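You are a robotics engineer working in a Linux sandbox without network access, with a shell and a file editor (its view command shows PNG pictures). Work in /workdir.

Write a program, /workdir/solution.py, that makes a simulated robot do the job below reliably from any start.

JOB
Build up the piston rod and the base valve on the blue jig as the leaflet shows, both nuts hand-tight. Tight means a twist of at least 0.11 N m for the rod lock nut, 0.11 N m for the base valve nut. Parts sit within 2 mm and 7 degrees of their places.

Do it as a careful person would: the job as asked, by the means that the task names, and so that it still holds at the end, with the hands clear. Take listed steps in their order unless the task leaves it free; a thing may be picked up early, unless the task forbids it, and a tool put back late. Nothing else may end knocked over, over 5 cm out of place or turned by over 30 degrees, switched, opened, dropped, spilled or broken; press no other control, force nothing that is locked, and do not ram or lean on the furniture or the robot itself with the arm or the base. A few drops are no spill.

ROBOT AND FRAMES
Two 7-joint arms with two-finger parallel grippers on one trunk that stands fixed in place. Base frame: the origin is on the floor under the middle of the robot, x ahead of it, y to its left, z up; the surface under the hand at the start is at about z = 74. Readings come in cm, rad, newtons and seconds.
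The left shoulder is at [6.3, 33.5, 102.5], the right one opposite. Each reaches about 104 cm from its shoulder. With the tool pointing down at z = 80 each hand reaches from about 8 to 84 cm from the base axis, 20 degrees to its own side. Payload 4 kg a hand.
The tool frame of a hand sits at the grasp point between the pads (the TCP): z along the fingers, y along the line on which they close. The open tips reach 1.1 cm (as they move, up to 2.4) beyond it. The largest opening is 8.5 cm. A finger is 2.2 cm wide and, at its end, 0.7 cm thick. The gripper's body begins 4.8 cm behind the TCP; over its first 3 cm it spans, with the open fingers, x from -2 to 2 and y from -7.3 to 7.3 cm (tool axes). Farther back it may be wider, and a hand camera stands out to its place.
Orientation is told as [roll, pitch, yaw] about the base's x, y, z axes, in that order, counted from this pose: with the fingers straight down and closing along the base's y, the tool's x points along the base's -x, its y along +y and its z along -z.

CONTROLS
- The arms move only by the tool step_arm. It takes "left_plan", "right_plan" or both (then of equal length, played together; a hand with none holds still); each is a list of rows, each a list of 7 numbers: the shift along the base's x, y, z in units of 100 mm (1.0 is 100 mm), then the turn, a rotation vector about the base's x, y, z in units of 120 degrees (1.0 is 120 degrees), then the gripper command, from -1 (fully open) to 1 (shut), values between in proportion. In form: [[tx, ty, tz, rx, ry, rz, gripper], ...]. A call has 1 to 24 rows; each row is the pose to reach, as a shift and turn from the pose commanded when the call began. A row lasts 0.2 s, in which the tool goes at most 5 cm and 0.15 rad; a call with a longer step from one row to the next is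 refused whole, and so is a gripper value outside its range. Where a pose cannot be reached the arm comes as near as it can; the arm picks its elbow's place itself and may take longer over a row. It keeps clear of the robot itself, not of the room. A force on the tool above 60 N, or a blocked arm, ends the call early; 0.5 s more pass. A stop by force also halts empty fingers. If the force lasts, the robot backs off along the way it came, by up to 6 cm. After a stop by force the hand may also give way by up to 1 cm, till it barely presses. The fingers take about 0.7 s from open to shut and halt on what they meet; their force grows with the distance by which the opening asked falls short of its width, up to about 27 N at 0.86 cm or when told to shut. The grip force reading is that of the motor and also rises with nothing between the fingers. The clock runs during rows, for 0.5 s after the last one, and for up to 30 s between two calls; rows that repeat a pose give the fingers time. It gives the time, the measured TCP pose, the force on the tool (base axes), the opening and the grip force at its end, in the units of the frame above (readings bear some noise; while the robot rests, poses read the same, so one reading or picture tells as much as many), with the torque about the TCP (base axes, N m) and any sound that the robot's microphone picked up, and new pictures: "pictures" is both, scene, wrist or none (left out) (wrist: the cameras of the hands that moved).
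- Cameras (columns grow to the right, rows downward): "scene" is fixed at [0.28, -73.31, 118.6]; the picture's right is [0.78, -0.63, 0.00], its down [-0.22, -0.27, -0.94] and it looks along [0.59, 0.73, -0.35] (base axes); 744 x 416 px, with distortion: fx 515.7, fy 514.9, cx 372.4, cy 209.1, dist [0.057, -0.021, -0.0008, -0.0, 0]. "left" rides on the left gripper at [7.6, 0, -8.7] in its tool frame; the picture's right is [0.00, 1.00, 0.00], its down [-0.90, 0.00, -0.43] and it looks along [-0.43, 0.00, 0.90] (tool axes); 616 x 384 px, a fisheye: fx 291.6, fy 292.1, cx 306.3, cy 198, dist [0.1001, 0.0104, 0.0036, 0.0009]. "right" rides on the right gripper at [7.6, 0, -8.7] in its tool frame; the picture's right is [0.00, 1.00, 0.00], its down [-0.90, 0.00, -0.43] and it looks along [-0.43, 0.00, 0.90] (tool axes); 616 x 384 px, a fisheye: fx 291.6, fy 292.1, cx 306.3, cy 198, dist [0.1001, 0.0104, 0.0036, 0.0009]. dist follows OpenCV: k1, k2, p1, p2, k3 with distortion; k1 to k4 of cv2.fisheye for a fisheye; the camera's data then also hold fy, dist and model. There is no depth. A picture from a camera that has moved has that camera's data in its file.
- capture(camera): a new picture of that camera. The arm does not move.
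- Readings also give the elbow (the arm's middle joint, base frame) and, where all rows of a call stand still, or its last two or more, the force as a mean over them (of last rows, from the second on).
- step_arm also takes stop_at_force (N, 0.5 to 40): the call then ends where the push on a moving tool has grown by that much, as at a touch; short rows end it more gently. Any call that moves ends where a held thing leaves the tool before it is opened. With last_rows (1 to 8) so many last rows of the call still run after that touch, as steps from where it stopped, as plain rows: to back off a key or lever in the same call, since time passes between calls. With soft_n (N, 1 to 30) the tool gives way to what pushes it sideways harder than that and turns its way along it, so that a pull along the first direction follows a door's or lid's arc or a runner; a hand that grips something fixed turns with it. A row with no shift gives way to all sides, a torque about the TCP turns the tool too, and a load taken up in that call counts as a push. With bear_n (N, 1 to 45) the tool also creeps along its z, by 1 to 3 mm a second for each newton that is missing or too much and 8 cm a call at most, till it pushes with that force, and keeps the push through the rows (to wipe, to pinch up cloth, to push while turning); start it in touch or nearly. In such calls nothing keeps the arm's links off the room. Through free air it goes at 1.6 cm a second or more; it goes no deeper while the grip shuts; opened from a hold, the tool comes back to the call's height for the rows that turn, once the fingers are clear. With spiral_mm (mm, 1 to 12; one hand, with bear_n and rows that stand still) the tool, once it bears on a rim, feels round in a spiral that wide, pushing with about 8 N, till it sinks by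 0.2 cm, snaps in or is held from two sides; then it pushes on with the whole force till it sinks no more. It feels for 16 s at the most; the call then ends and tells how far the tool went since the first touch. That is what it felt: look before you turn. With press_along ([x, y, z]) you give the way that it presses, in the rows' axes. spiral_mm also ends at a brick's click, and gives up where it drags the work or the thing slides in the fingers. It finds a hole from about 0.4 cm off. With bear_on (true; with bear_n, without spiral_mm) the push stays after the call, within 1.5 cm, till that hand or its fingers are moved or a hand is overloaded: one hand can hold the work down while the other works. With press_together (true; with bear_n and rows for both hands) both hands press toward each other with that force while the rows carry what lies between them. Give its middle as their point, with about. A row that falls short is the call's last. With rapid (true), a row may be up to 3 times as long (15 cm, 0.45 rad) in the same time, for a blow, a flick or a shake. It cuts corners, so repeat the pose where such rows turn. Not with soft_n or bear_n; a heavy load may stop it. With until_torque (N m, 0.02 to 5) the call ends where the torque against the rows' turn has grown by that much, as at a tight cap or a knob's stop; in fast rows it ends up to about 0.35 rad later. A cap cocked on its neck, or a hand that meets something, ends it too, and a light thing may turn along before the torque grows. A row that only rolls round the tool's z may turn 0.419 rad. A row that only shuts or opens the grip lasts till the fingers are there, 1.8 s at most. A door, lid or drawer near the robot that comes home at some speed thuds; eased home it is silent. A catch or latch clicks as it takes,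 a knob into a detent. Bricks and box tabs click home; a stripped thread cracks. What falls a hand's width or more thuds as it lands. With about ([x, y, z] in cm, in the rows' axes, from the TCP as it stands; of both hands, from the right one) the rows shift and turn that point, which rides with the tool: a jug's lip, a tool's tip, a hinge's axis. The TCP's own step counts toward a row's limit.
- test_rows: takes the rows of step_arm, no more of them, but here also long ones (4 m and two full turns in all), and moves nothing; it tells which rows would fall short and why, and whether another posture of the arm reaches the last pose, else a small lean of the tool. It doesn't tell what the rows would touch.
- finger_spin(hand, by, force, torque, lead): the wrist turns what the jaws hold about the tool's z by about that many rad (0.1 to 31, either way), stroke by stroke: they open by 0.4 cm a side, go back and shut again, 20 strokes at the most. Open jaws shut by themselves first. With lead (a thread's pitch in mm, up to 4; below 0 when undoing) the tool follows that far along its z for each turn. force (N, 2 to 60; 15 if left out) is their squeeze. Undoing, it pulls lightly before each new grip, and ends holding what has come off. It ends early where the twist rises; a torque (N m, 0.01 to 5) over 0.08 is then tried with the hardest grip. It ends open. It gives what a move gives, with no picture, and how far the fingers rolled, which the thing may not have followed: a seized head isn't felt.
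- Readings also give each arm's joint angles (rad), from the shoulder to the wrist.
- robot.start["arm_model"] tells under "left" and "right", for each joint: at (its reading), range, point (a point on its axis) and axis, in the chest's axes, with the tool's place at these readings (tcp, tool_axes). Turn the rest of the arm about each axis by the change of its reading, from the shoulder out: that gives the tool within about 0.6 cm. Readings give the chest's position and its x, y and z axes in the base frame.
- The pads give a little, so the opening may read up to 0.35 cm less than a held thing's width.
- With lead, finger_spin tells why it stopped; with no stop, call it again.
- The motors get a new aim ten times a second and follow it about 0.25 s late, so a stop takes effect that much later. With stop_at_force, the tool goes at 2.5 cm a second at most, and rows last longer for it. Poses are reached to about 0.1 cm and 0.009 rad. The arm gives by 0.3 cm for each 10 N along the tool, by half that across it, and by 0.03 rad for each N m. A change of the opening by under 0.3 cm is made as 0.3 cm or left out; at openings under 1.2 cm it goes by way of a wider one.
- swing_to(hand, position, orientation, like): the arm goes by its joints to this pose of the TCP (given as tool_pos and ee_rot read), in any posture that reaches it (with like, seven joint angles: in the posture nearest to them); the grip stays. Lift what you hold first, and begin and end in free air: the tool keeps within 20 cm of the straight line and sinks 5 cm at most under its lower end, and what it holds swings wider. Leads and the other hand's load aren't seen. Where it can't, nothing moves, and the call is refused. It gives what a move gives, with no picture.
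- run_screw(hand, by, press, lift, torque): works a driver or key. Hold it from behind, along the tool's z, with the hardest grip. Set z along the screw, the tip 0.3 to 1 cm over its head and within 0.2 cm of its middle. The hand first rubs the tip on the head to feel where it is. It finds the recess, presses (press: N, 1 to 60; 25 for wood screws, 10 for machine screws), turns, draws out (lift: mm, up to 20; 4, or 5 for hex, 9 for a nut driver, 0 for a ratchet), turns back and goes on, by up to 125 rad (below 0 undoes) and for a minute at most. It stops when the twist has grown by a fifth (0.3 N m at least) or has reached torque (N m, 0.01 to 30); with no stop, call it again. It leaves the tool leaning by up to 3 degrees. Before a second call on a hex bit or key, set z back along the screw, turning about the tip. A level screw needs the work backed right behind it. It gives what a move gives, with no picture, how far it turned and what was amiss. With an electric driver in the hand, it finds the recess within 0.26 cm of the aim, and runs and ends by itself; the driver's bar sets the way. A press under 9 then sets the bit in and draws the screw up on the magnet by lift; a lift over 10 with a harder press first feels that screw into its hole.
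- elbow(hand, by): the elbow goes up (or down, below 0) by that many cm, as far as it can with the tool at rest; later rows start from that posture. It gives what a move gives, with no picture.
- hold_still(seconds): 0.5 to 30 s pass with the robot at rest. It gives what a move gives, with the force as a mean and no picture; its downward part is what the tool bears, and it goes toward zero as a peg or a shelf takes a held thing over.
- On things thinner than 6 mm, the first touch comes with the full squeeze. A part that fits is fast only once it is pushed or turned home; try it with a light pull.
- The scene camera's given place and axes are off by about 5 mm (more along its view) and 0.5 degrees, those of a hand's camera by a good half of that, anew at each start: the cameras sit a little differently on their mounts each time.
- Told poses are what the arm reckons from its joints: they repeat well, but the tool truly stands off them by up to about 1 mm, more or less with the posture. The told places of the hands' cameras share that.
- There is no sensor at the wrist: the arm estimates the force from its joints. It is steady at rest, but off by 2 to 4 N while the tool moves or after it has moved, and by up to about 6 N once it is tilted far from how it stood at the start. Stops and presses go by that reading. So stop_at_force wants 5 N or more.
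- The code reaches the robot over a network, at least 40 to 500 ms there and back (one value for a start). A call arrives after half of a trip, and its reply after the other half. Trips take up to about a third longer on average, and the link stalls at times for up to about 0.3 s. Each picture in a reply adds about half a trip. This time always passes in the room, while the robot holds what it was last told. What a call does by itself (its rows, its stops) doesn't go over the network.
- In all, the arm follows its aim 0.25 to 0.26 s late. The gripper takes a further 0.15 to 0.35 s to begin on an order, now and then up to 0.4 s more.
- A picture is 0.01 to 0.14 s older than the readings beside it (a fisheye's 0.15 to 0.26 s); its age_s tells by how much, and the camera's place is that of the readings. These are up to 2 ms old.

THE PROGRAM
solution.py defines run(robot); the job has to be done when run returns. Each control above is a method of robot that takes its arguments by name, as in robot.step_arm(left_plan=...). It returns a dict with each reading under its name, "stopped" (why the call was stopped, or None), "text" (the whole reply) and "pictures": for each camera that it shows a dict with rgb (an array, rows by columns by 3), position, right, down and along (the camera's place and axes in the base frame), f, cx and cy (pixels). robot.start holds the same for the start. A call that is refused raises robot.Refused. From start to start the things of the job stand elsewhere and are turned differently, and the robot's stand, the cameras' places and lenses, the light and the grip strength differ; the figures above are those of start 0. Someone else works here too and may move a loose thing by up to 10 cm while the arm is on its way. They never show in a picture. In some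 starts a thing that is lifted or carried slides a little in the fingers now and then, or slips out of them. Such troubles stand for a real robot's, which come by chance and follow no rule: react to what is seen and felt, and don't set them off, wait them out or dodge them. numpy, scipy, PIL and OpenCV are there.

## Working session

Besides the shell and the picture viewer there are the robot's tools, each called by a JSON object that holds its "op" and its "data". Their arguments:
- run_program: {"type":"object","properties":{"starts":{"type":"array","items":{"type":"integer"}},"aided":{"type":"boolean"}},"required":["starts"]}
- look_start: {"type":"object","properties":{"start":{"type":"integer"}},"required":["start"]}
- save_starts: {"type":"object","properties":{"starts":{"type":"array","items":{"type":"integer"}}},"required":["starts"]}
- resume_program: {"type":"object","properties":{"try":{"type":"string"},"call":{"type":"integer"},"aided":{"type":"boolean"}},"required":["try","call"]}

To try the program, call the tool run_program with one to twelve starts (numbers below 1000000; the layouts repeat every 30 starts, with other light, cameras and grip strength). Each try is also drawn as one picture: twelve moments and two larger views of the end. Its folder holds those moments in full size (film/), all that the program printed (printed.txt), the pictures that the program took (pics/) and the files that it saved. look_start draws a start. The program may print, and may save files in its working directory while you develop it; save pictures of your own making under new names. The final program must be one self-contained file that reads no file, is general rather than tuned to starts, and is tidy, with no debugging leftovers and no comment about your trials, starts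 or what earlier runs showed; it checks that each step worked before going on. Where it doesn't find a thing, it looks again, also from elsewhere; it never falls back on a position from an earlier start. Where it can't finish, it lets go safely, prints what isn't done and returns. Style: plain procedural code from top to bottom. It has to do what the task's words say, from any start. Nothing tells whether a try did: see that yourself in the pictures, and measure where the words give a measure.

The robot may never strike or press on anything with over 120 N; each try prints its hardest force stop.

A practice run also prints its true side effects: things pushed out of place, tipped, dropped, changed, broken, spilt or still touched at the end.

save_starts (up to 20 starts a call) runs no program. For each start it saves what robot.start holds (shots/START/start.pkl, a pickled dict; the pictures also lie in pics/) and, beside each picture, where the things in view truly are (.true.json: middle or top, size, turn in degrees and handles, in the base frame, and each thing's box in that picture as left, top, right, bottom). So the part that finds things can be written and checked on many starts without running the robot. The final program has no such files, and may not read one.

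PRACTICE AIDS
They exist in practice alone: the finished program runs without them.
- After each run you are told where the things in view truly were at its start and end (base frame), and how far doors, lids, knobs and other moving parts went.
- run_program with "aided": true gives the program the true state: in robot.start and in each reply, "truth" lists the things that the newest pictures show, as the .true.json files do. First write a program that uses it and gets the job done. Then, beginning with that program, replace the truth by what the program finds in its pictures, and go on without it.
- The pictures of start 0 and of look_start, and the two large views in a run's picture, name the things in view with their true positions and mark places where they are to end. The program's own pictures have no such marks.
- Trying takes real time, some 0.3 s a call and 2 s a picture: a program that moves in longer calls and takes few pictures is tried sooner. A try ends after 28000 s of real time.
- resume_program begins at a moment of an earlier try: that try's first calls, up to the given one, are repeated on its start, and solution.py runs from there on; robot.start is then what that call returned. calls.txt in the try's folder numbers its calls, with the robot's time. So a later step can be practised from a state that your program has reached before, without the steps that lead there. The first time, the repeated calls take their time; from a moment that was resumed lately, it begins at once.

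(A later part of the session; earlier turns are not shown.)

```bash
cd /workdir; cat dev/p3_plan.py; cat dev/tail.py; cat dev/lib.py; cat dev/ed.py; cat dev/x_head.py; cat dev/x4.py
```

```text
# ---------------------------------------------------------------- choosing poses

def finger_reach(width):
    return np.sqrt(5.749 ** 2 - (width / 2 - 0.57) ** 2) - 3.3


def grip_point(width, tilt):
    """Where a part's axis passes between the pads, level with their lowest corners, in the tool's frame."""
    ahead = 1.1 * max(1 - tilt / 38, 0) * heading(tilt)
    return np.array([ahead[0] - 1.1, 0.0, finger_reach(width) + ahead[1]])


def pose_for(xy, z, azimuth, tilt, width):
    """The pose that puts the grip point at this place."""
    return np.array([*(np.array([*xy, z]) - tool_axes(azimuth, tilt) @ grip_point(width, tilt)), azimuth, tilt])


def hand_spheres(width):
    """Spheres (x, y, z, radius in the tool's frame) that cover the fingers, gripper, camera and wrist."""
    tip, half = finger_reach(width), width / 2
    chains = [((0, 0, -9.5, 4.2), (0, 0, -31, 5.2), 8), ((-3.6, 0, -8.8, 2.2), (-3.6, 0, -10.2, 2.2), 2),
              ((4, 0, -12, 1.3), (8.3, 0, -10, 2.1), 4), ((6.8, -3.2, -15.3, 2.2), (6.8, 3.2, -15.3, 2.2), 4)]
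    for side in (-1, 1):
        knuckle, joint = (0, side * (half + 1.1), tip - 4, 1.4), (0, side * 5.6, -6.3, 1.8)
        chains += [((x, side * (half + 0.35), tip - 0.3, 0.45), knuckle, 7) for x in (-0.8, 0, 0.8)]
        chains += [(knuckle, joint, 6), (joint, (0, 0, -7, 2.5), 4)]
    return np.vstack([np.linspace(*chain) for chain in chains])


def block(xy, top, radius=0.0, half=(0.0, 0.0), angle=0.0):
    """A thing that stands on the bench, as an upright box with rounded corners."""
    return [*xy, *half, *heading(angle), radius, top]


def clearance(hand, poses, width, blocks):
    """The least gap between the hand or forearm, at any of these poses, and the blocks."""
    local, blocks, spheres = hand_spheres(width), np.array(blocks), []
    for pose in poses:
        axes = tool_axes(*pose[3:])
        spheres.append(np.c_[pose[:3] + local[:, :3] @ axes.T, local[:, 3]])
        spheres.append(np.linspace([*(pose[:3] - 31 * axes[:, 2]), 5.5], [*arm_posture(hand, pose)[2], 5.5], 7))
    spheres = np.vstack(spheres)[:, None]
    dx, dy = spheres[..., 0] - blocks[:, 0], spheres[..., 1] - blocks[:, 1]
    along = np.abs(dx * blocks[:, 4] + dy * blocks[:, 5]) - blocks[:, 2]
    across = np.abs(dy * blocks[:, 4] - dx * blocks[:, 5]) - blocks[:, 3]
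    aside = np.maximum(np.hypot(np.maximum(along, 0), np.maximum(across, 0)) - blocks[:, 6], 0)
    return (np.hypot(aside, np.maximum(spheres[..., 2] - blocks[:, 7], 0)) - spheres[..., 3]).min()


def strain(hand, pose):
    """How awkward a pose is for the arm; infinite where it is out of reach."""
    joints, span, _ = arm_posture(hand, pose)
    if not 28 < span < 72.6 or abs(joints[5]) > 1.92 or abs(joints[6]) > 2.8 or abs(joints[0]) > 2:
        return np.inf
    return 0.3 * joints[6] ** 2 + 0.3 * joints[5] ** 2 + 0.02 * (max(span - 62, 0) ** 2 + max(38 - span, 0) ** 2)


def post_place(post):
    return on_plate(now.jig, POSTS[post][0], 0)


def blocks_for(hand, but=None):
    """All that this hand has to keep clear of, without the thing or the post that it is going to."""
    foot, low, high = now.leaflet
    blocks = [block((foot + k + 10, (low + high) / 2), TABLE + 2.2 * k + 2.5, 0, (10.5, (high - low) / 2 + 0.7))
              for k in range(12)]
    blocks += [block(now.jig[0], TABLE + 1.4, 0, np.divide(JIG_SIZE, 2), now.jig[1]),
               block(now.board[0], TABLE + 1.1, 0, np.divide(BOARD_SIZE, 2), now.board[1]),
               block(post_place("rod"), CLAMP_TOP, 0, (2.6, 2.6), now.jig[1]),
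               block(rest_pose(hand)[:2] * [1, -1], 150, 9)]
    stacked = [("rod", POSTS["rod"][1], 0.6), ("nest", POSTS["nest"][1], 1.6)]
    stacked += [(post, TABLE + seat + PARTS[name].height, PARTS[name].size / 2) for name, post, seat in now.done]
    blocks += [block(post_place(post), top, radius) for post, top, radius in stacked
               if but not in list(POSTS) or POSTS[post][0] != POSTS[but][0]]
    others = [thing for thing in now.things if thing is not but]
    return blocks + [block(thing.xy, thing.foot + PARTS[thing.name].height, PARTS[thing.name].size / 2) for thing in others]


def way_cost(hand, way, widths, blocks):
    """What speaks against a way whose stretches are gone with these openings; infinite where it is barred."""
    cost = max(strain(hand, pose) for pose in way[1:])
    if not np.isfinite(cost + strain(hand, way[0])):
        return np.inf
    gap = min(clearance(hand, np.linspace(start, end, 4), width, blocks) for start, end, width in zip(way, way[1:], widths))
    return cost + 2 * max(2.2 - gap, 0) ** 2 if gap > 0.1 else np.inf


def above(xy, pose):
    """The pose that has the camera straight over this place, as high and turned as in the given pose."""
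    return camera_over(*xy, pose[2] + (tool_axes(*pose[3:]) @ CAMERA_PLACE)[2], *pose[3:])


def way_to_bench(hand, thing, azimuth, tilt, plumb_view=False):
    """Entry, viewing pose, hover and grip for a thing that lies on the bench or the disc board."""
    part = PARTS[thing.name]
    grip = pose_for(thing.xy, max(thing.foot + part.lift, TABLE + 0.06), azimuth, tilt, part.width)
    hover = pose_for(thing.xy, TABLE + 5.5, azimuth, tilt, part.width)
    viewing = above(thing.xy, hover) if plumb_view else hover
    return [entry_over(hand, viewing), viewing, hover, grip]


def way_to_post(hand, step, xy, azimuth, tilt):
    """Entry, a pose short of the post, a pose over it, and the pose where the part is let go."""
    part, top, seat = PARTS[step[0]], POSTS[step[1]][1], TABLE + step[2]
    over = pose_for(xy, top + max(part.lift, 0) + 0.8, azimuth, tilt, part.width)
    lowest = seat + part.lift if step[1] == "nest" else max(seat + max(part.lift, 0) + 0.25, top - 12)
    short = shifted(over, *-6 * heading(azimuth), 0.5)
    return [entry_over(hand, short), short, over, pose_for(xy, lowest, azimuth, tilt, part.width)]


def post_cost(hand, step, azimuth, tilt, blocks):
    way = way_to_post(hand, step, post_place(step[1]), azimuth, tilt)
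    if step[0].endswith("nut"):
        stroke = [np.r_[way[-1][:3], azimuth + turn, 0] for turn in range(-120, 61, 15)]
        spin = arm_posture(hand, way[-1])[0][6] + SIDE[hand] * np.radians([-60, 120])
        if np.abs(spin).max() > 2.75 or clearance(hand, stroke, 3, blocks) < 0.5:
            return np.inf
    return way_cost(hand, way, [PARTS[step[0]].width + 1.2] * 3, blocks)


def tilts_for(step):
    """Nuts are turned with the hand as upright as the reach allows; a long way down the rod needs a leaning hand."""
    name, post, seat = step
    if not name.endswith("nut"):
        return (38, 33, 44, 50) if post == "rod" and TABLE + seat < SHOULDER else (38, 30, 46, 22)
    for tilt, hand, azimuth in product((0, 1.5, 3), SIDE, range(-60, 61, 10)):
        if np.isfinite(post_cost(hand, step, azimuth, tilt, blocks_for(hand, post))):
            return [tilt]
    return [4.5]


def choose(things, tilts, step=None):
    """The best thing, hand, tilt and azimuths with which to take one of the things and to do the step, or None."""
    best, plan, azimuths = np.inf, None, np.arange(0, 360, 10)
    for tilt, hand in product(tilts, SIDE):
        blocks = blocks_for(hand, step and step[1])
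        puts = np.array([post_cost(hand, step, wrap(now.jig[1] + 90 + a), tilt, blocks) if step else 0 for a in azimuths])
        for thing, azimuth in product(things, azimuths):
            hexagon = step is not None and thing.corner is not None
            if hexagon and tilt < 5 and azimuth % 60:
                continue
            fitting = np.where((azimuths - azimuth) % 60 == 0, puts, np.inf) if hexagon and tilt > 5 else puts
            cost = fitting.min() + 0.15 * abs(tilt - tilts[0]) + 0.3 * (hand != now.hand)
            azimuth, width = wrap(azimuth + (thing.corner or 0)), PARTS[thing.name].width
            if cost < best and (hand, round(azimuth), tilt) not in thing.barred:
                way = way_to_bench(hand, thing, azimuth, tilt, step is not None)
                cost += way_cost(hand, way, (width + 3, width + 3, width + 0.9), blocks_for(hand, thing))
                if cost < best:
                    best, plan = cost, SimpleNamespace(thing=thing, hand=hand, tilt=tilt, take=azimuth, way=way,
                                                       put=wrap(now.jig[1] + 90 + azimuths[fitting.argmin()]))
    return plan


# ======== dev only
import pickle as _pk, traceback as _tb
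np.set_printoptions(precision=2,suppress=True,linewidth=250,legacy='1.25')
_LOG=[]; _TR=[]; _ST=[]; _N=[0]; _TRUTH=[None]
def _s(x):
    if isinstance(x,dict): return 'view' if 'rgb' in x else 'dict'
    if isinstance(x,SimpleNamespace): return '<'+' '.join(f'{k}={_s(v)}' for k,v in vars(x).items())+'>'
    if isinstance(x,(list,tuple)): return '('+','.join(_s(v) for v in x[:8])+')'
    if isinstance(x,(float,np.floating)): return '%.2f'%x
    return str(x)
def _t(s): _TR.append('%4d %6.1f %s%s'%(_N[0],now.reply['clock'],' '*len(_ST),s))
def _wrap(n,enter=False):
    f=globals()[n]
    def g(*a,**k):
        if enter: _t(f'>{n} {_s(a)}')
        _ST.append(n)
        try: r=f(*a,**k)
        finally: _ST.pop()
        _t(f'{n} {"" if enter else _s(a)} -> {_s(r) if n!="survey" else ""}')
        if n=='take_stock': _t('stock '+' '.join(f'{t.name}{t.xy}' for t in now.things)+f' board {_s(now.board)} leaflet {_s(now.leaflet)}')
        if n=='fit' and not r: print('retry',a[0][0],'call',_N[0])
        return r
    globals()[n]=g
for _n in ('fit','take','set_down','thread_on','screw_on','grasp','survey'): _wrap(_n,True)
for _n in ('choose','fit_mount','take_stock','sight','part_centre','face_share','corner_heading','offset_in_hand','ease_down','is_seated','strangers_near'): _wrap(_n)
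_look=look
def look(hand):
    v=_look(hand); _LOG.append(dict({k:x for k,x in v.items() if k not in('rgb','tone')},clock=now.reply['clock'],call=_N[0],truth=_TRUTH[0],tag=_ST[-1] if _ST else '',step=now.todo[0] if now.todo else None,sighted=dict(now.sighted),sum=int(v['rgb'].astype(np.int64).sum()))); return v
_move=move
def move(hand,*t,**k):
    ok=_move(hand,*t,**k)
    if not ok: _t(f'move! {hand} want {np.array(t[-1])} at {pose_of(hand)} F {now.reply[hand+"_ft_force"]} w {opening(hand)} {(now.reply["stopped"] or "")[:110]}')
    return ok
class _Robot:
    def __init__(s,r): s.r=r; s.Refused=r.Refused; s.start=r.start
    def __getattr__(s,n):
        def g(**k):
            _N[0]+=1
            try: r=getattr(s.r,n)(**k)
            except s.Refused as e: _t(f'REFUSED {n} {str(k)[:200]} {str(e)[:300]}'); raise
            _TRUTH[0]=r.pop('truth',None)
            x=[l for l in r['text'].split('\n') if l and not l.startswith(('left_','right_','chest','clock','left joints','right joints','stopped in'))]
            if n=='finger_spin': h=k['hand']; _t(f'spin {r[h+"_tool_pos"]} yaw {np.degrees(r[h+"_ee_rot"][2]):.0f} F {r[h+"_ft_force"]} w {r[h+"_gripper_width"]} {x}'[:300])
            elif x and not k.get('pictures'): _t(f'text {n} {x}'[:300])
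            elif n!='step_arm' and r['stopped']: _t(f'stopped {n} {r["stopped"]}')
            return r
        return g
_run=run
def run(robot):
    try: _run(_Robot(robot))
    except Exception: print(_tb.format_exc()[-900:])
    finally:
        _pk.dump(_LOG,open('views.pkl','wb')); open('trace.txt','w').write('\n'.join(_TR)+'\n')
import glob as _g
for _f in sorted(_g.glob('/workdir/dev/p[0-9]_*.py')): exec(compile(open(_f).read(),_f,'exec'))
from dio import views,grid as mgrid
import pickle,glob,sys,json
def sub(f,*pairs):
    s=open(f).read()
    for a,b in zip(pairs[::2],pairs[1::2]):
        assert s.count(a)==1,(s.count(a),a[:80])
        s=s.replace(a,b)
    open(f,'w').write(s)
def fn(f,name,text):
    import re
    s=open(f).read(); m=re.search(r'^def %s\(.*?(?=^def |^# -----|\Z)'%name,s,re.S|re.M); assert m,name
    tail='\n\n\n' if m.end()<len(s) else '\n'
    s=s[:m.start()]+(text.strip('\n')+tail if text else '')+s[m.end():]; open(f,'w').write(s)

def init(robot):
    robot=_Robot(robot)
    now.robot, now.reply, now.hand = robot, robot.start, None
    now.grip={hand:-1.0 for hand in SIDE}
    now.mount={'left':np.array([-0.197,-0.0937,0.2078,-0.0022,-0.002,-0.003]),'right':np.array([-0.0341,0.0719,-0.1964,0.0014,0.0008,-0.0019])}
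    now.todo, now.things, now.not_there, now.sighted = list(STEPS), [], [], {}
    now.done, now.surveys, now.aim = [], 0, {}
    for h in SIDE: note(h,robot.start)
    now.jig=(np.array([59.93,3.0]),90.0); now.jig_for={h:now.jig for h in SIDE}
def st(h,tag=''):
    r=now.reply; return f"{tag} {pose_of(h)} Fz {r[h+'_ft_force'][2]} w {opening(h)} g {r[h+'_finger_force']}"+(' STOP' if r['stopped'] else '')
def run(robot):
    try: init(robot); exp()
    except Exception: print(_tb.format_exc()[-900:])
    finally:
        _pk.dump(_LOG,open('views.pkl','wb')); open('trace.txt','w').write('\n'.join(_TR)+'\n')

def init(robot):
    robot=_Robot(robot)
    now.robot, now.reply, now.hand = robot, robot.start, None
    now.grip={hand:-1.0 for hand in SIDE}
    now.mount={'left':np.array([-0.197,-0.0937,0.2078,-0.0022,-0.002,-0.003]),'right':np.array([-0.0341,0.0719,-0.1964,0.0014,0.0008,-0.0019])}
    now.todo, now.things, now.not_there, now.sighted = list(STEPS), [], [], {}
    now.done, now.surveys, now.aim = [], 0, {}
    for h in SIDE: note(h,robot.start)
    now.jig=(np.array([59.93,3.0]),90.0); now.jig_for={h:now.jig for h in SIDE}
def st(h,tag=''):
    r=now.reply; return f"{tag} {pose_of(h)} Fz {r[h+'_ft_force'][2]} w {opening(h)} g {r[h+'_finger_force']}"+(' STOP' if r['stopped'] else '')
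def run(robot):
    try: init(robot); exp()
    except Exception: print(_tb.format_exc()[-900:])
    finally:
        _pk.dump(_LOG,open('views.pkl','wb')); open('trace.txt','w').write('\n'.join(_TR)+'\n')
def exp():
    h='right'; xy=np.array([41.94,8.36]); n='cone spring'; out=[]
    now.mount[h]=np.zeros(6); calibrate(h)
    travel(h,pose_for(xy,104,40,38,2)); G=lambda: now.reply[h+'_finger_force']
    for t,w,gg in ((0,1.95,1.5),(0,1.95,2.5),(0,2.05,2),(0,1.7,2.5),(0,1.85,6),(38,1.95,2),(0,1.9,2),(0,1.8,4)):
        move(h,pose_for(xy,79.5,40,38,2),width=5,hold=1); v=look(h); xy=part_centre(v,n,xy,74,2.4)
        if face_share(v,n,xy,74)<.7: out.append(f'lost {xy}'); break
        q=pose_for(xy,73.92,40,t,2.2); z=(2.15-w)/.65+.2
        move(h,shifted(q,dz=3),width=w,hold=4); move(h,shifted(q,dz=z),step=.3); a=''
        while z>0.03 and G()<gg:
            z-=.05; lower(h,shifted(q,dz=z),.05,12); a+=f' {pose_of(h)[2]-q[2]:.2f}/{opening(h):.2f}/{G()}'
        u=shifted(q,dz=2.5); move(h,u,step=.3,hold=4); b=f"up {opening(h)}/{G()}"
        for k in range(2):
            move(h,shifted(u,3,0,0),shifted(u,0,0,2),shifted(u,0,3,0),u,hold=20); b+=f" {opening(h)}/{G()}"
        look(h)
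        lower(h,shifted(q,dz=z+.1),.2,6); jaws(h,3.1); move(h,shifted(q,dz=3))
        out.append(f't{t} w{w} g{gg} |{" ".join(a.split()[-4:])} | {b}')
    open('o1.txt','w').write('\n'.join(out)+'\n')
```

View /workdir/start0/pics/000_scene.png

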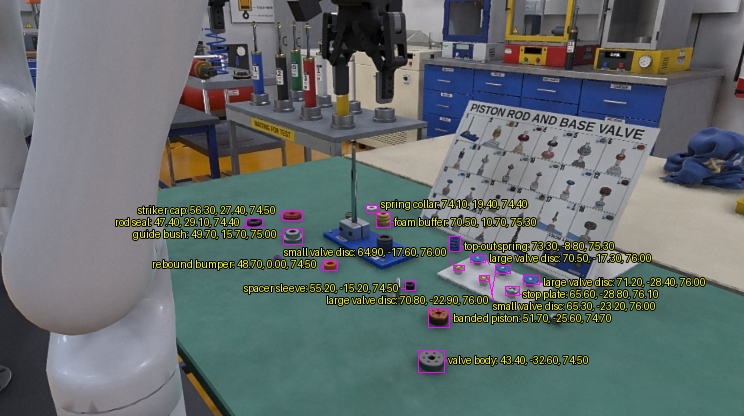

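```bash
cd /workdir; ls runs | tail -30 | tr '\n' ' '; echo; ls runs/019_start90; sed -n 1,60p runs/019_start90/trace.txt | cut -c1-220
```

```text
018_start65 018_start66 018_start67 018_start68 018_start69 018_start70 018_start71 018_start72 019_start101 019_start90 019_start91 019_start99 020_start90 021_start0 021_start60 021_start90 022_start0 022_start90 023_start0 023_start90 024_start120 024_start150 024_start180 024_start30 024_start60 024_start90 025_start120 025_start150 025_start210 025_start60 
calls.txt
film.png
printed.txt
solution.py
trace.txt
views.pkl
   0    0.0 >survey ()
  28   71.6 survey  -> 
  39   97.7 fit_mount ((view,view,view,view,view)) -> ([-0.03  0.07 -0.2   0.    0.   -0.  ],([59.93  3.07],90.02))
  52  129.4 fit_mount ((view,view,view,view,view)) -> ([-0.2  -0.09  0.21 -0.   -0.   -0.  ],([59.92  2.91],89.79))
  52  129.4 take_stock ((view,view,view,view,view,view,view,view)) -> True
  52  129.4 stock cone spring[41.91  8.33] valve body[ 43.3  -32.53] rod seal[47.33 29.03] rebound bumper[48.56 -0.03] guide bush[49.68 15.6 ] valve bolt[ 50.72 -17.04] banded piston[ 51.67 -25.58] spacer sleeve[ 55.11 -
  52  129.4 >fit ((foam buffer,rod,4.20))
  52  129.4  >take (foam buffer,(38,33,44,50),(foam buffer,rod,4.20))
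  52  129.4   choose ((<name=foam buffer xy=[70.43 10.52] foot=74.00 corner=None barred=()>),(38,33,44,50),(foam buffer,rod,4.20)) -> <thing=<name=foam buffer xy=[70.43 10.52] foot=74.00 corner=None barred=()> hand=left 
  56  138.9   sight (left,(foam buffer,rod,4.20),-30.21,38) -> [59.91  7.44]
  60  145.9   part_centre (view,foam buffer,[70.43 10.52],74.00,0.84) -> [70.43 10.56]
  60  145.9   face_share (view,foam buffer,[70.43 10.56],74.00) -> 1.00
  60  145.9   strangers_near (view,<name=foam buffer xy=[70.43 10.56] foot=74.00 corner=None barred=()>) -> False
  60  145.9   >grasp (<thing=<name=foam buffer xy=[70.43 10.56] foot=74.00 corner=None barred=()> hand=left tilt=38 take=-20.00 way=([ 69.84  10.73 106.   -20.    38.  ],[ 69.84  10.73  82.02 -20.    38.  ],[ 69.89  10.7
  70  164.0   grasp  -> True
  70  164.0  take  -> <thing=<name=foam buffer xy=[70.43 10.56] foot=74.00 corner=None barred=()> hand=left tilt=38 take=-20.00 way=([ 69.84  10.73 106.   -20.    38.  ],[ 69.84  10.73  82.02 -20.    38.  ],[ 69.89  10.7
  73  169.4   part_centre (view,foam buffer,[54.77 10.45],95.75,0.60) -> [54.86 10.48]
  73  169.4  offset_in_hand (left,foam buffer) -> [0.09 0.03]
  74  171.6  >thread_on (left,(foam buffer,rod,4.20),[ 59.32   7.7   98.02 -30.21  38.  ],[ 59.32   7.7   85.02 -30.21  38.  ])
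  77  177.7   ease_down (left,[ 59.32   7.7   97.57 -30.21  38.  ],[ 59.32   7.7   96.52 -30.21  38.  ],0) -> True
  83  189.1   ease_down (left,[ 59.32   7.7   92.67 -30.21  38.  ],[ 59.32   7.7   91.62 -30.21  38.  ],0) -> True
  84  193.4  thread_on  -> True
  88  201.5   face_share (view,foam buffer,[59.91  7.44],78.20) -> 0.77
  88  201.5  is_seated (view,(foam buffer,rod,4.20),[59.91  7.44]) -> True
  88  201.5 fit  -> True
  88  201.5 >fit ((striker cap,rod,6.80))
  88  201.5  >take (striker cap,(38,33,44,50),(striker cap,rod,6.80))
  88  201.5   choose ((<name=striker cap xy=[56.3  27.24] foot=74.00 corner=None barred=()>),(38,33,44,50),(striker cap,rod,6.80)) -> <thing=<name=striker cap xy=[56.3  27.24] foot=74.00 corner=None barred=()> hand=left 
  88  201.5   sight (left,(striker cap,rod,6.80),-30.21,38) -> [59.91  7.44]
  91  212.9   part_centre (view,striker cap,[56.3  27.24],74.00,0.84) -> [56.24 27.28]
  91  212.9   face_share (view,striker cap,[56.24 27.28],74.00) -> 1.00
  91  212.9   strangers_near (view,<name=striker cap xy=[56.24 27.28] foot=74.00 corner=None barred=()>) -> False
  91  212.9   >grasp (<thing=<name=striker cap xy=[56.24 27.28] foot=74.00 corner=None barred=()> hand=left tilt=38 take=30.00 way=([ 55.76  26.92 106.    30.    38.  ],[55.76 26.92 81.92 30.   38.  ],[55.87 26.99 81.92 
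  99  229.2   grasp  -> True
  99  229.2  take  -> <thing=<name=striker cap xy=[56.24 27.28] foot=74.00 corner=None barred=()> hand=left tilt=38 take=30.00 way=([ 55.76  26.92 106.    30.    38.  ],[55.76 26.92 81.92 30.   38.  ],[55.87 26.99 81.92 
 102  239.4   part_centre (view,striker cap,[54.72 10.36],95.91,0.60) -> [54.81 10.39]
 102  239.4  offset_in_hand (left,striker cap) -> [0.09 0.03]
 103  241.7  >thread_on (left,(striker cap,rod,6.80),[ 59.39   7.66  97.87 -30.21  38.  ],[ 59.39   7.66  84.92 -30.21  38.  ])
 108  250.1   ease_down (left,[ 59.39   7.66  97.42 -30.21  38.  ],[ 59.39   7.66  96.37 -30.21  38.  ],0) -> True
 110  256.6   ease_down (left,[ 59.39   7.66  92.52 -30.21  38.  ],[ 59.39   7.66  91.47 -30.21  38.  ],0) -> True
 111  261.0  thread_on  -> True
 115  269.0   face_share (view,striker cap,[59.91  7.44],80.80) -> 0.83
 115  269.0  is_seated (view,(striker cap,rod,6.80),[59.91  7.44]) -> True
 115  269.0 fit  -> True
 115  269.0 >fit ((rod seal,rod,7.80))
 115  269.0  >take (rod seal,(38,33,44,50),(rod seal,rod,7.80))
 115  269.0   choose ((<name=rod seal xy=[47.33 29.03] foot=74.00 corner=None barred=()>),(38,33,44,50),(rod seal,rod,7.80)) -> <thing=<name=rod seal xy=[47.33 29.03] foot=74.00 corner=None barred=()> hand=left tilt=38 t
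 115  269.0   sight (left,(rod seal,rod,7.80),-30.21,38) -> [59.91  7.44]
 118  281.1   part_centre (view,rod seal,[47.33 29.03],74.00,0.84) -> [47.35 29.  ]
 118  281.1   face_share (view,rod seal,[47.35 29.  ],74.00) -> 1.00
 118  281.1   strangers_near (view,<name=rod seal xy=[47.35 29.  ] foot=74.00 corner=None barred=()>) -> False
 118  281.1   >grasp (<thing=<name=rod seal xy=[47.35 29.  ] foot=74.00 corner=None barred=()> hand=left tilt=38 take=40.00 way=([ 46.84  28.63 106.    40.    38.  ],[46.84 28.63 82.   40.   38.  ],[46.9  28.67 82.   40.
 125  295.7   grasp  -> True
 125  295.7  take  -> <thing=<name=rod seal xy=[47.35 29.  ] foot=74.00 corner=None barred=()> hand=left tilt=38 take=40.00 way=([ 46.84  28.63 106.    40.    38.  ],[46.84 28.63 82.   40.   38.  ],[46.9  28.67 82.   40.
 128  305.8   part_centre (view,rod seal,[54.75 10.48],95.82,0.60) -> [54.78 10.54]
 128  305.8  offset_in_hand (left,rod seal) -> [0.03 0.06]
 129  308.2  >thread_on (left,(rod seal,rod,7.80),[ 59.39   7.66  98.   -30.21  38.  ],[ 59.39   7.66  85.   -30.21  38.  ])
 135  317.6   ease_down (left,[ 59.39   7.66  97.55 -30.21  38.  ],[ 59.39   7.66  96.5  -30.21  38.  ],0) -> True
 141  328.9   ease_down (left,[ 59.39   7.66  92.65 -30.21  38.  ],[ 59.39   7.66  91.6  -30.21  38.  ],0) -> True
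 142  333.2  thread_on  -> True
```

```bash
cd /workdir; for s in 90 91 99 101; do echo == $s; grep -E "offset_in_hand|sight|move!|ease_down" runs/019_start$s/trace.txt | cut -c1-170 | awk 'NR<=46'; done | head -120; cat dev/dio.py
```

```text
== 90
  56  138.9   sight (left,(foam buffer,rod,4.20),-30.21,38) -> [59.91  7.44]
  73  169.4  offset_in_hand (left,foam buffer) -> [0.09 0.03]
  77  177.7   ease_down (left,[ 59.32   7.7   97.57 -30.21  38.  ],[ 59.32   7.7   96.52 -30.21  38.  ],0) -> True
  83  189.1   ease_down (left,[ 59.32   7.7   92.67 -30.21  38.  ],[ 59.32   7.7   91.62 -30.21  38.  ],0) -> True
  88  201.5   sight (left,(striker cap,rod,6.80),-30.21,38) -> [59.91  7.44]
 102  239.4  offset_in_hand (left,striker cap) -> [0.09 0.03]
 108  250.1   ease_down (left,[ 59.39   7.66  97.42 -30.21  38.  ],[ 59.39   7.66  96.37 -30.21  38.  ],0) -> True
 110  256.6   ease_down (left,[ 59.39   7.66  92.52 -30.21  38.  ],[ 59.39   7.66  91.47 -30.21  38.  ],0) -> True
 115  269.0   sight (left,(rod seal,rod,7.80),-30.21,38) -> [59.91  7.44]
 128  305.8  offset_in_hand (left,rod seal) -> [0.03 0.06]
 135  317.6   ease_down (left,[ 59.39   7.66  97.55 -30.21  38.  ],[ 59.39   7.66  96.5  -30.21  38.  ],0) -> True
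 141  328.9   ease_down (left,[ 59.39   7.66  92.65 -30.21  38.  ],[ 59.39   7.66  91.6  -30.21  38.  ],0) -> True
 146  341.0   sight (left,(guide bush,rod,8.70),-30.21,38) -> [59.91  7.44]
 160  376.5  offset_in_hand (left,guide bush) -> [0.06 0.04]
 163  383.7   ease_down (left,[ 59.32   7.7   98.21 -30.21  38.  ],[ 59.32   7.7   97.16 -30.21  38.  ],0) -> True
 165  390.3   ease_down (left,[ 59.32   7.7   93.31 -30.21  38.  ],[ 59.32   7.7   92.26 -30.21  38.  ],0) -> True
 170  401.9   sight (left,(rebound bumper,rod,10.70),-30.21,38) -> [59.91  7.44]
 190  439.0  offset_in_hand (left,rebound bumper) -> [0.04 0.06]
 197  450.9   ease_down (left,[ 59.33   7.69  97.58 -30.21  38.  ],[ 59.33   7.69  96.53 -30.21  38.  ],0) -> True
 203  461.9   ease_down (left,[ 59.33   7.69  92.68 -30.21  38.  ],[ 59.33   7.69  91.63 -30.21  38.  ],0) -> True
 212  485.3   sight (right,(top-out spring,rod,11.70),39.79,38) -> [59.89  7.44]
 227  513.0  offset_in_hand (right,top-out spring) -> [-0.04 -0.07]
 232  522.7   ease_down (right,[59.45  7.11 97.74 39.79 38.  ],[59.45  7.11 96.69 39.79 38.  ],0) -> True
 237  532.7   ease_down (right,[59.45  7.11 92.84 39.79 38.  ],[59.45  7.11 91.79 39.79 38.  ],0) -> True
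 242  542.6   sight (left,(spring collar,rod,14.25),-30.21,38) -> [59.91  7.44]
 259  580.5  offset_in_hand (left,spring collar) -> [0.06 0.03]
 266  593.4   ease_down (left,[ 59.32   7.71  97.56 -30.21  38.  ],[ 59.32   7.71  96.51 -30.21  38.  ],0) -> True
 272  604.3   ease_down (left,[ 59.32   7.71  92.66 -30.21  38.  ],[ 59.32   7.71  91.61 -30.21  38.  ],0) -> True
 277  613.5   sight (right,(stop plate,rod,15.65),39.79,38) -> [59.89  7.44]
 291  647.9  offset_in_hand (right,stop plate) -> [-0.02 -0.06]
 296  657.8   ease_down (right,[59.43  7.1  97.03 39.79 38.  ],[59.43  7.1  95.98 39.79 38.  ],0) -> True
 301  668.4   sight (right,(small disc,rod,16.20),39.79,38) -> [59.89  7.44]
 318  702.1  offset_in_hand (right,small disc) -> [0.06 0.02]
 321  709.6   ease_down (right,[59.35  7.02 97.05 39.79 38.  ],[59.35  7.02 96.   39.79 38.  ],0) -> True
 326  720.0   sight (right,(large disc,rod,16.40),39.79,38) -> [59.89  7.44]
 338  749.1  offset_in_hand (right,large disc) -> [-0.05 -0.06]
 341  757.5   ease_down (right,[59.48  7.11 97.02 39.79 38.  ],[59.48  7.11 95.97 39.79 38.  ],0) -> True
 346  767.5   sight (right,(banded piston,rod,16.65),39.79,38) -> [59.89  7.44]
 363  805.9  offset_in_hand (right,banded piston) -> [ 0.01 -0.04]
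 367  814.2   ease_down (right,[59.43  7.11 97.53 39.79 38.  ],[59.43  7.11 96.48 39.79 38.  ],0) -> True
 372  824.1   sight (right,(large disc,rod,18.20),39.79,38) -> [59.89  7.44]
 392  859.1  offset_in_hand (right,large disc) -> [-0.05 -0.06]
 395  866.7   ease_down (right,[59.48  7.11 97.02 39.79 38.  ],[59.48  7.11 95.97 39.79 38.  ],0) -> True
 400  875.5   sight (right,(small disc,rod,18.45),39.79,38) -> [59.89  7.44]
 418  907.6  offset_in_hand (right,small disc) -> [-0.01 -0.05]
 425  919.5   ease_down (right,[59.42  7.09 97.05 39.79 38.  ],[59.42  7.09 96.   39.79 38.  ],0) -> True
== 91
  52  106.4   sight (left,(foam buffer,rod,4.20),-30.07,38) -> [64.9 -7.4]
  69  138.4  offset_in_hand (left,foam buffer) -> [-0.03 -0.11]
  73  145.0   ease_down (left,[ 64.43  -7.    97.57 -30.07  38.  ],[ 64.43  -7.    96.52 -30.07  38.  ],0) -> True
  79  154.2    move! left want [ 64.43  -7.    91.62 -30.07  38.  ] at [ 64.44  -7.05  92.2  -30.18  38.27] F [2.8, -0.3, 2.8] w 2.95 stopped in row 14 (left hand): the f
  81  160.8    move! left want [ 64.43  -7.    91.62 -30.07  38.  ] at [ 64.44  -7.06  91.9  -29.84  38.22] F [2.3, -3.7, 0.9] w 3.24 stopped in row 8 (left hand): the fo
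  86  169.0    move! left want [ 64.43  -7.    91.62 -30.07  38.  ] at [ 64.46  -7.06  91.74 -29.95  38.1 ] F [2.5, 0.2, 1.0] w 3.28 stopped in row 14 (left hand): the fo
  86  169.0   ease_down (left,[ 64.43  -7.    92.67 -30.07  38.  ],[ 64.43  -7.    91.62 -30.07  38.  ],0) -> True
  91  179.3   sight (left,(striker cap,rod,6.80),-30.07,38) -> [64.9 -7.4]
 105  201.4  offset_in_hand (left,striker cap) -> [-0.02 -0.11]
 112  210.7   ease_down (left,[ 64.49  -7.04  97.42 -30.07  38.  ],[ 64.49  -7.04  96.37 -30.07  38.  ],0) -> True
 115  217.4   ease_down (left,[ 64.49  -7.04  92.52 -30.07  38.  ],[ 64.49  -7.04  91.47 -30.07  38.  ],0) -> True
 120  227.1   sight (left,(rod seal,rod,7.80),-30.07,38) -> [64.9 -7.4]
 136  257.5  offset_in_hand (left,rod seal) -> [-0.09 -0.08]
 141  265.4   ease_down (left,[ 64.5   -7.04  97.55 -30.07  38.  ],[ 64.5   -7.04  96.5  -30.07  38.  ],0) -> True
 147  274.3   ease_down (left,[ 64.5   -7.04  92.65 -30.07  38.  ],[ 64.5   -7.04  91.6  -30.07  38.  ],0) -> True
 156  296.1   sight (right,(guide bush,rod,8.70),19.93,38) -> [65.14 -7.49]
 173  318.9    move! right want [45.23 22.78 79.36 50.   38.  ] at [45.09 22.56 78.58 49.88 37.41] F [0.2, -0.6, -1.5] w 3.01 
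 177  325.7  offset_in_hand (right,guide bush) -> [0.07 0.05]
 184  335.3   ease_down (right,[64.51 -7.75 98.21 19.93 38.  ],[64.51 -7.75 97.16 19.93 38.  ],0) -> True
 190  343.4    move! right want [64.51 -7.75 92.26 19.93 38.  ] at [64.46 -7.75 92.94 19.87 37.99] F [-0.5, -0.8, 0.6] w 3.01 stopped in row 9 (right hand): the force on 
 196  356.0   ease_down (right,[64.51 -7.75 93.31 19.93 38.  ],[64.51 -7.75 92.26 19.93 38.  ],0) -> True
 201  365.8   sight (left,(rebound bumper,rod,10.70),-30.07,38) -> [64.9 -7.4]
 219  405.6  offset_in_hand (left,rebound bumper) -> [-0.08 -0.08]
 226  415.1   ease_down (left,[ 64.44  -7.01  97.58 -30.07  38.  ],[ 64.44  -7.01  96.53 -30.07  38.  ],0) -> True
 230  422.7   ease_down (left,[ 64.44  -7.01  92.68 -30.07  38.  ],[ 64.44  -7.01  91.63 -30.07  38.  ],0) -> True
 235  431.2   sight (left,(top-out spring,rod,11.70),-30.07,38) -> [64.9 -7.4]
 252  458.9  offset_in_hand (left,top-out spring) -> [-0.01 -0.12]
 259  468.6   ease_down (left,[ 64.36  -6.96  97.74 -30.07  38.  ],[ 64.36  -6.96  96.69 -30.07  38.  ],0) -> True
 265  477.6   ease_down (left,[ 64.36  -6.96  92.84 -30.07  38.  ],[ 64.36  -6.96  91.79 -30.07  38.  ],0) -> True
 270  485.4   sight (left,(spring collar,rod,14.25),-30.07,38) -> [64.9 -7.4]
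 287  510.7  offset_in_hand (left,spring collar) -> [-0.12 -0.06]
 290  517.0   ease_down (left,[ 64.49  -7.03  97.56 -30.07  38.  ],[ 64.49  -7.03  96.51 -30.07  38.  ],0) -> True
 295  525.3   ease_down (left,[ 64.49  -7.03  92.66 -30.07  38.  ],[ 64.49  -7.03  91.61 -30.07  38.  ],0) -> True
 300  532.6   sight (right,(stop plate,rod,15.65),19.93,38) -> [65.14 -7.49]
 314  562.2  offset_in_hand (right,stop plate) -> [-0.02  0.01]
 318  569.4   ease_down (right,[64.58 -7.71 97.03 19.93 38.  ],[64.58 -7.71 95.98 19.93 38.  ],0) -> True
 323  577.4   sight (right,(small disc,rod,16.20),19.93,38) -> [65.14 -7.49]
 338  603.1  offset_in_hand (right,small disc) -> [0.   0.02]
 344  611.9   ease_down (right,[64.55 -7.73 97.05 19.93 38.  ],[64.55 -7.73 96.   19.93 38.  ],0) -> True
 349  620.3   sight (right,(large disc,rod,16.40),19.93,38) -> [65.14 -7.49]
 362  643.4  offset_in_hand (right,large disc) -> [-0.13 -0.01]
 369  652.3    move! right want [64.7  -7.69 95.97 19.93 38.  ] at [64.67 -7.67 96.62 19.51 37.82] F [-0.9, 0.3, 0.3] w 2.65 stopped in row 10 (right hand): the force on 
 371  658.9    move! right want [64.7  -7.69 95.97 19.93 38.  ] at [64.69 -7.71 96.56 19.95 38.1 ] F [-2.5, 1.4, 0.8] w 2.59 stopped in row 9 (right hand): the force on t
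 376  665.5    move! right want [64.7  -7.69 95.97 19.93 38.  ] at [64.63 -7.66 96.43 19.84 37.82] F [-0.1, -0.3, 1.2] w 2.59 stopped in row 12 (right hand): the force on
 378  671.7    move! right want [64.7  -7.69 95.97 19.93 38.  ] at [64.61 -7.68 96.09 19.99 37.99] F [-2.2, -0.4, 1.0] w 2.59 stopped in row 6 (right hand): the force on 
 378  671.7   ease_down (right,[64.7  -7.69 97.02 19.93 38.  ],[64.7  -7.69 95.97 19.93 38.  ],0) -> True
== 99
  57  120.0   sight (right,(foam buffer,rod,4.20),30.26,38) -> [64.99  2.54]
  75  144.9  offset_in_hand (right,foam buffer) -> [-0.04  0.02]
  80  152.8   ease_down (right,[64.54  2.23 97.57 30.26 38.  ],[64.54  2.23 96.52 30.26 38.  ],0) -> True
  86  161.2    move! right want [64.54  2.23 91.62 30.26 38.  ] at [64.54  2.25 92.22 30.31 38.22] F [1.1, 1.5, 0.3] w 3.33 stopped in row 10 (right hand): the force on t
  88  167.7   ease_down (right,[64.54  2.23 92.67 30.26 38.  ],[64.54  2.23 91.62 30.26 38.  ],0) -> True
 113  222.4   sight (right,(striker cap,rod,6.80),30.26,38) -> [64.99  2.54]
 126  254.3  offset_in_hand (right,striker cap) -> [0.01 0.05]
 133  263.9   ease_down (right,[64.55  2.24 97.42 30.26 38.  ],[64.55  2.24 96.37 30.26 38.  ],0) -> True
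 135  269.6   ease_down (right,[64.55  2.24 92.52 30.26 38.  ],[64.55  2.24 91.47 30.26 38.  ],0) -> True
 144  291.0   sight (left,(rod seal,rod,7.80),-29.74,38) -> [64.92  2.32]
 158  312.8   sight (left,(rod seal,rod,7.80),-29.74,38) -> [64.92  2.32]
 189  370.9   sight (left,(rod seal,rod,7.80),-29.74,38) -> [64.92  2.32]
 205  404.8  offset_in_hand (left,rod seal) -> [-0.02 -0.16]
 209  411.6   ease_down (left,[ 64.46   2.76  97.55 -29.74  38.  ],[ 64.46   2.76  96.5  -29.74  38.  ],0) -> True
 214  419.7    move! left want [ 64.46   2.76  91.6  -29.74  38.  ] at [ 64.48   2.73  92.11 -29.58  37.87] F [3.6, 2.0, -0.7] w 3.47 stopped in row 12 (left hand): the f
 216  426.0   ease_down (left,[ 64.46   2.76  92.65 -29.74  38.  ],[ 64.46   2.76  91.6  -29.74  38.  ],0) -> True
 221  436.6   sight (left,(guide bush,rod,8.70),-29.74,38) -> [64.92  2.32]
 234  460.7  offset_in_hand (left,guide bush) -> [-0.01 -0.15]
 241  470.7   ease_down (left,[ 64.41   2.77  98.21 -29.74  38.  ],[ 64.41   2.77  97.16 -29.74  38.  ],0) -> True
 245  478.5   ease_down (left,[ 64.41   2.77  93.31 -29.74  38.  ],[ 64.41   2.77  92.26 -29.74  38.  ],0) -> True
 250  487.9   sight (left,(rebound bumper,rod,10.70),-29.74,38) -> [64.92  2.32]
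 262  508.9  offset_in_hand (left,rebound bumper) -> [-0.08 -0.12]
 265  515.8   ease_down (left,[ 64.47   2.75  97.58 -29.74  38.  ],[ 64.47   2.75  96.53 -29.74  38.  ],0) -> True
 267  521.7   ease_down (left,[ 64.47   2.75  92.68 -29.74  38.  ],[ 64.47   2.75  91.63 -29.74  38.  ],0) -> True
 272  530.3   sight (left,(top-out spring,rod,11.70),-29.74,38) -> [64.92  2.32]
import pickle,glob,numpy as np,cv2
from PIL import Image
from p1_core import tones
np.set_printoptions(precision=2,suppress=True,linewidth=220)
def views(run):
    run=run if '/' in run else '/workdir/runs/'+run
    L=pickle.load(open(run+'/views.pkl','rb')); P={}
    for f in glob.glob(run+'/pics/*.png'):
        if 'scene' in f: continue
        a=np.array(Image.open(f).convert('RGB')); P[int(a.astype(np.int64).sum())]=(a,f)
    out=[]
    for v in L:
        if v['sum'] in P: v['rgb'],v['file']=P[v['sum']]; v['tone']=tones(v['rgb']); out.append(v)
    return out
def grid(ims,cols,out):
    h=max(i.shape[0] for i in ims); w=max(i.shape[1] for i in ims)
    W=np.zeros((h*((len(ims)+cols-1)//cols),w*cols,3),np.uint8)
    for k,i in enumerate(ims):
        if i.ndim==2: i=np.dstack([i]*3)
        W[k//cols*h:k//cols*h+i.shape[0],k%cols*w:k%cols*w+i.shape[1]]=np.clip(i,0,255)
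    Image.fromarray(W).save(out)
```

```bash
cd /workdir; for s in 60 120 150 210; do echo == $s; cat runs/025_start$s/o1.txt; done; cat dev/e14.py
```

```text
== 60
t0 w1.95 g1.5 |0.32/1.96/0.8 0.25/1.96/1.3 0.24/2.00/1.1 0.21/2.00/2.5 | up 2.0/2.4 2.0/2.6 2.0/2.3
t0 w1.95 g2.5 |0.34/1.93/0.8 0.29/1.96/1.3 0.27/1.96/2.0 0.20/2.00/3.8 | up 2.0/1.8 2.0/2.3 2.0/2.7
t0 w2.05 g2 |0.17/2.09/0.0 0.12/2.09/0.1 0.13/2.09/0.0 0.09/2.09/1.3 | up 2.09/0.6 2.09/0.8 2.09/0.9
t0 w1.7 g2.5 |0.68/1.73/1.0 0.66/1.73/0.8 0.62/1.76/1.9 0.58/1.80/2.5 | up 1.73/1.2 1.73/0.9 1.73/1.3
t0 w1.85 g6 |0.41/1.87/1.6 0.41/1.87/0.8 0.35/1.93/2.7 0.47/1.84/14.4 | up 1.84/0.2 1.84/0.0 1.84/0.1
t38 w1.95 g2 |0.40/1.93/0.0 0.33/1.96/1.0 0.28/2.00/1.7 0.24/2.00/2.2 | up 1.93/0.1 1.93/0.1 1.93/0.2
t0 w1.9 g2 |0.45/1.84/0.3 0.43/1.87/1.3 0.41/1.87/1.9 0.33/1.93/2.9 | up 1.93/2.6 1.93/2.3 1.93/2.4
t0 w1.8 g4 |0.45/1.87/0.8 0.40/1.87/2.0 0.35/1.93/3.0 0.36/1.93/18.3 | up 1.8/0.0 1.8/0.1 1.8/0.0
== 120
t0 w1.95 g1.5 |0.29/1.95/1.0 0.22/2.01/1.3 0.20/2.01/0.8 0.15/2.05/2.5 | up 2.05/2.4 2.05/1.8 2.05/2.3
t0 w1.95 g2.5 |0.24/1.95/1.5 0.22/1.95/1.3 0.12/2.01/2.3 0.10/2.05/2.2 | up 2.05/2.6 2.05/2.4 2.05/3.0
t0 w2.05 g2 |0.14/2.05/0.1 0.15/2.05/0.0 0.10/2.05/0.1 0.05/2.08/0.9 | up 2.08/1.2 2.08/1.2 2.08/0.8
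t0 w1.7 g2.5 |0.59/1.72/1.1 0.55/1.75/1.9 0.55/1.75/2.2 0.51/1.82/2.5 | up 1.82/2.3 1.82/2.1 1.82/2.3
t0 w1.85 g6 |0.31/1.91/0.9 0.26/1.95/1.6 0.24/1.95/0.9 0.20/1.95/17.7 | up 1.88/0.0 1.88/0.0 1.88/0.1
t38 w1.95 g2 |0.29/1.91/0.4 0.23/1.95/0.9 0.18/2.01/1.9 0.14/2.05/2.2 | up 2.05/1.9 2.05/2.2 2.05/2.0
t0 w1.9 g2 |0.31/1.91/0.0 0.26/1.95/1.2 0.23/1.95/1.2 0.28/1.91/16.6 | up 1.91/0.1 1.91/0.1 1.91/0.1
t0 w1.8 g4 |0.41/1.85/1.6 0.38/1.88/2.6 0.36/1.88/2.4 0.27/1.91/17.9 | up 1.75/0.1 1.75/0.0 1.75/0.2
== 150
t0 w1.95 g1.5 |0.33/1.95/0.6 0.28/1.95/0.6 0.26/1.95/0.0 0.22/2.00/1.8 | up 2.0/1.4 2.0/1.3 2.0/1.3
t0 w1.95 g2.5 |0.20/2.00/0.9 0.17/2.03/0.8 0.10/2.03/1.5 0.08/2.08/1.0 | up 2.08/2.4 2.08/1.7 2.08/1.4
t0 w2.05 g2 |0.18/2.08/0.1 0.12/2.08/0.0 0.06/2.08/0.8 0.04/2.08/0.8 | up 2.08/0.4 2.08/0.1 2.08/0.8
t0 w1.7 g2.5 |0.56/1.77/1.6 0.55/1.79/1.4 0.48/1.85/2.2 0.44/1.85/3.2 | up 1.79/1.9 1.79/1.9 1.69/0.0
t0 w1.85 g6 |0.23/1.95/1.6 0.18/2.00/2.2 0.13/2.03/2.5 0.10/2.03/2.9 | up 2.03/3.4 2.03/2.0 2.03/3.0
t38 w1.95 g2 |0.28/1.95/0.7 0.22/1.95/0.7 0.17/2.00/1.3 0.09/2.03/2.4 | up 1.95/1.1 1.95/0.8 1.95/0.5
t0 w1.9 g2 |0.33/1.92/0.7 0.26/1.95/1.6 0.25/1.95/1.7 0.22/2.00/2.3 | up 2.0/2.1 2.0/2.3 2.0/1.5
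t0 w1.8 g4 |0.32/1.92/3.3 0.31/1.92/3.1 0.22/1.95/3.9 0.19/2.00/4.2 | up 1.92/2.6 1.92/2.7 1.92/2.5
== 210
t0 w1.95 g1.5 |0.41/1.92/0.0 0.37/1.96/0.5 0.33/1.96/1.3 0.27/2.00/1.7 | up 1.96/1.2 1.96/1.4 1.96/0.8
t0 w1.95 g2.5 |0.21/2.00/0.9 0.18/2.04/1.7 0.16/2.04/2.3 0.09/2.08/18.2 | up 1.88/0.0 1.88/0.0 1.88/0.1
t0 w2.05 g2 |0.10/2.08/0.1 0.10/2.08/0.4 0.09/2.08/0.2 0.07/2.08/0.7 | up 2.08/0.7 2.08/1.0 2.08/0.3
t0 w1.7 g2.5 |0.72/1.68/0.5 0.67/1.72/1.2 0.63/1.76/1.7 0.60/1.76/2.5 | up 1.76/1.7 1.76/1.8 1.76/2.1
t0 w1.85 g6 |0.32/1.92/2.5 0.29/1.96/2.7 0.29/1.96/2.7 0.25/2.00/18.6 | up 1.92/0.3 1.8/0.1 1.8/0.0
t38 w1.95 g2 |0.30/1.96/0.2 0.29/1.96/0.0 0.24/2.00/0.5 0.19/2.04/2.0 | up 2.04/1.2 2.04/1.2 2.04/1.6
t0 w1.9 g2 |0.31/1.96/1.2 0.30/1.96/0.9 0.25/1.96/1.3 0.19/2.00/17.9 | up 1.92/0.4 1.92/0.1 1.92/0.0
t0 w1.8 g4 |0.47/1.84/2.2 0.44/1.84/2.7 0.43/1.88/3.2 0.35/1.92/18.0 | up 2.2/0.1 1.8/0.0 1.8/0.0
from lib import *
import time
K=pickle.load(open('stock.pkl','rb'))
full={'foam':'foam buffer','cap':'striker cap','seal':'rod seal','bush':'guide bush','bumper':'rebound bumper','spring':'top-out spring','collar':'spring collar','stop':'stop plate','small':'small disc','large':'large disc','piston':'banded piston','sleeve':'spacer sleeve','lock nut':'rod lock nut','bolt':'valve bolt','body':'valve body','cone':'cone spring','base nut':'base valve nut'}
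for r in map(int,sys.argv[1:]):
    now.jig,now.board,now.leaflet,L=K[r]; now.hand=None
    now.things=[new_thing(full[n],xy,PEG_SEAT if n in('stop','small','large') else TABLE) for n,xy in L]; o=[]; t0=time.time()
    for step in STEPS:
        name,post,seat=step; nut=name.endswith('nut')
        now.done=STEPS[:STEPS.index(step)]; tilts=tilts_for(step)
        T=[t for t in now.things if t.name==name]
        if name.endswith(('nut','bolt')): T[0].corner=np.random.uniform(-30,30)
        p=choose(T,tilts,step); tag=''
        if p is None: p=choose(T,(38, 30, 46, 22, 54, 14, 7, 3, 0)); tag='!'
        if p is None: o.append('NONE '+name+str(T[0].xy)); continue
        now.hand=p.hand; now.things=[t for t in now.things if t is not p.thing]; o.append(f'{tag}{p.hand[0]}{p.tilt}/{p.take:.0f}/{p.put:.0f}')
    print(r,'%.0fs'%(time.time()-t0),*o)
```

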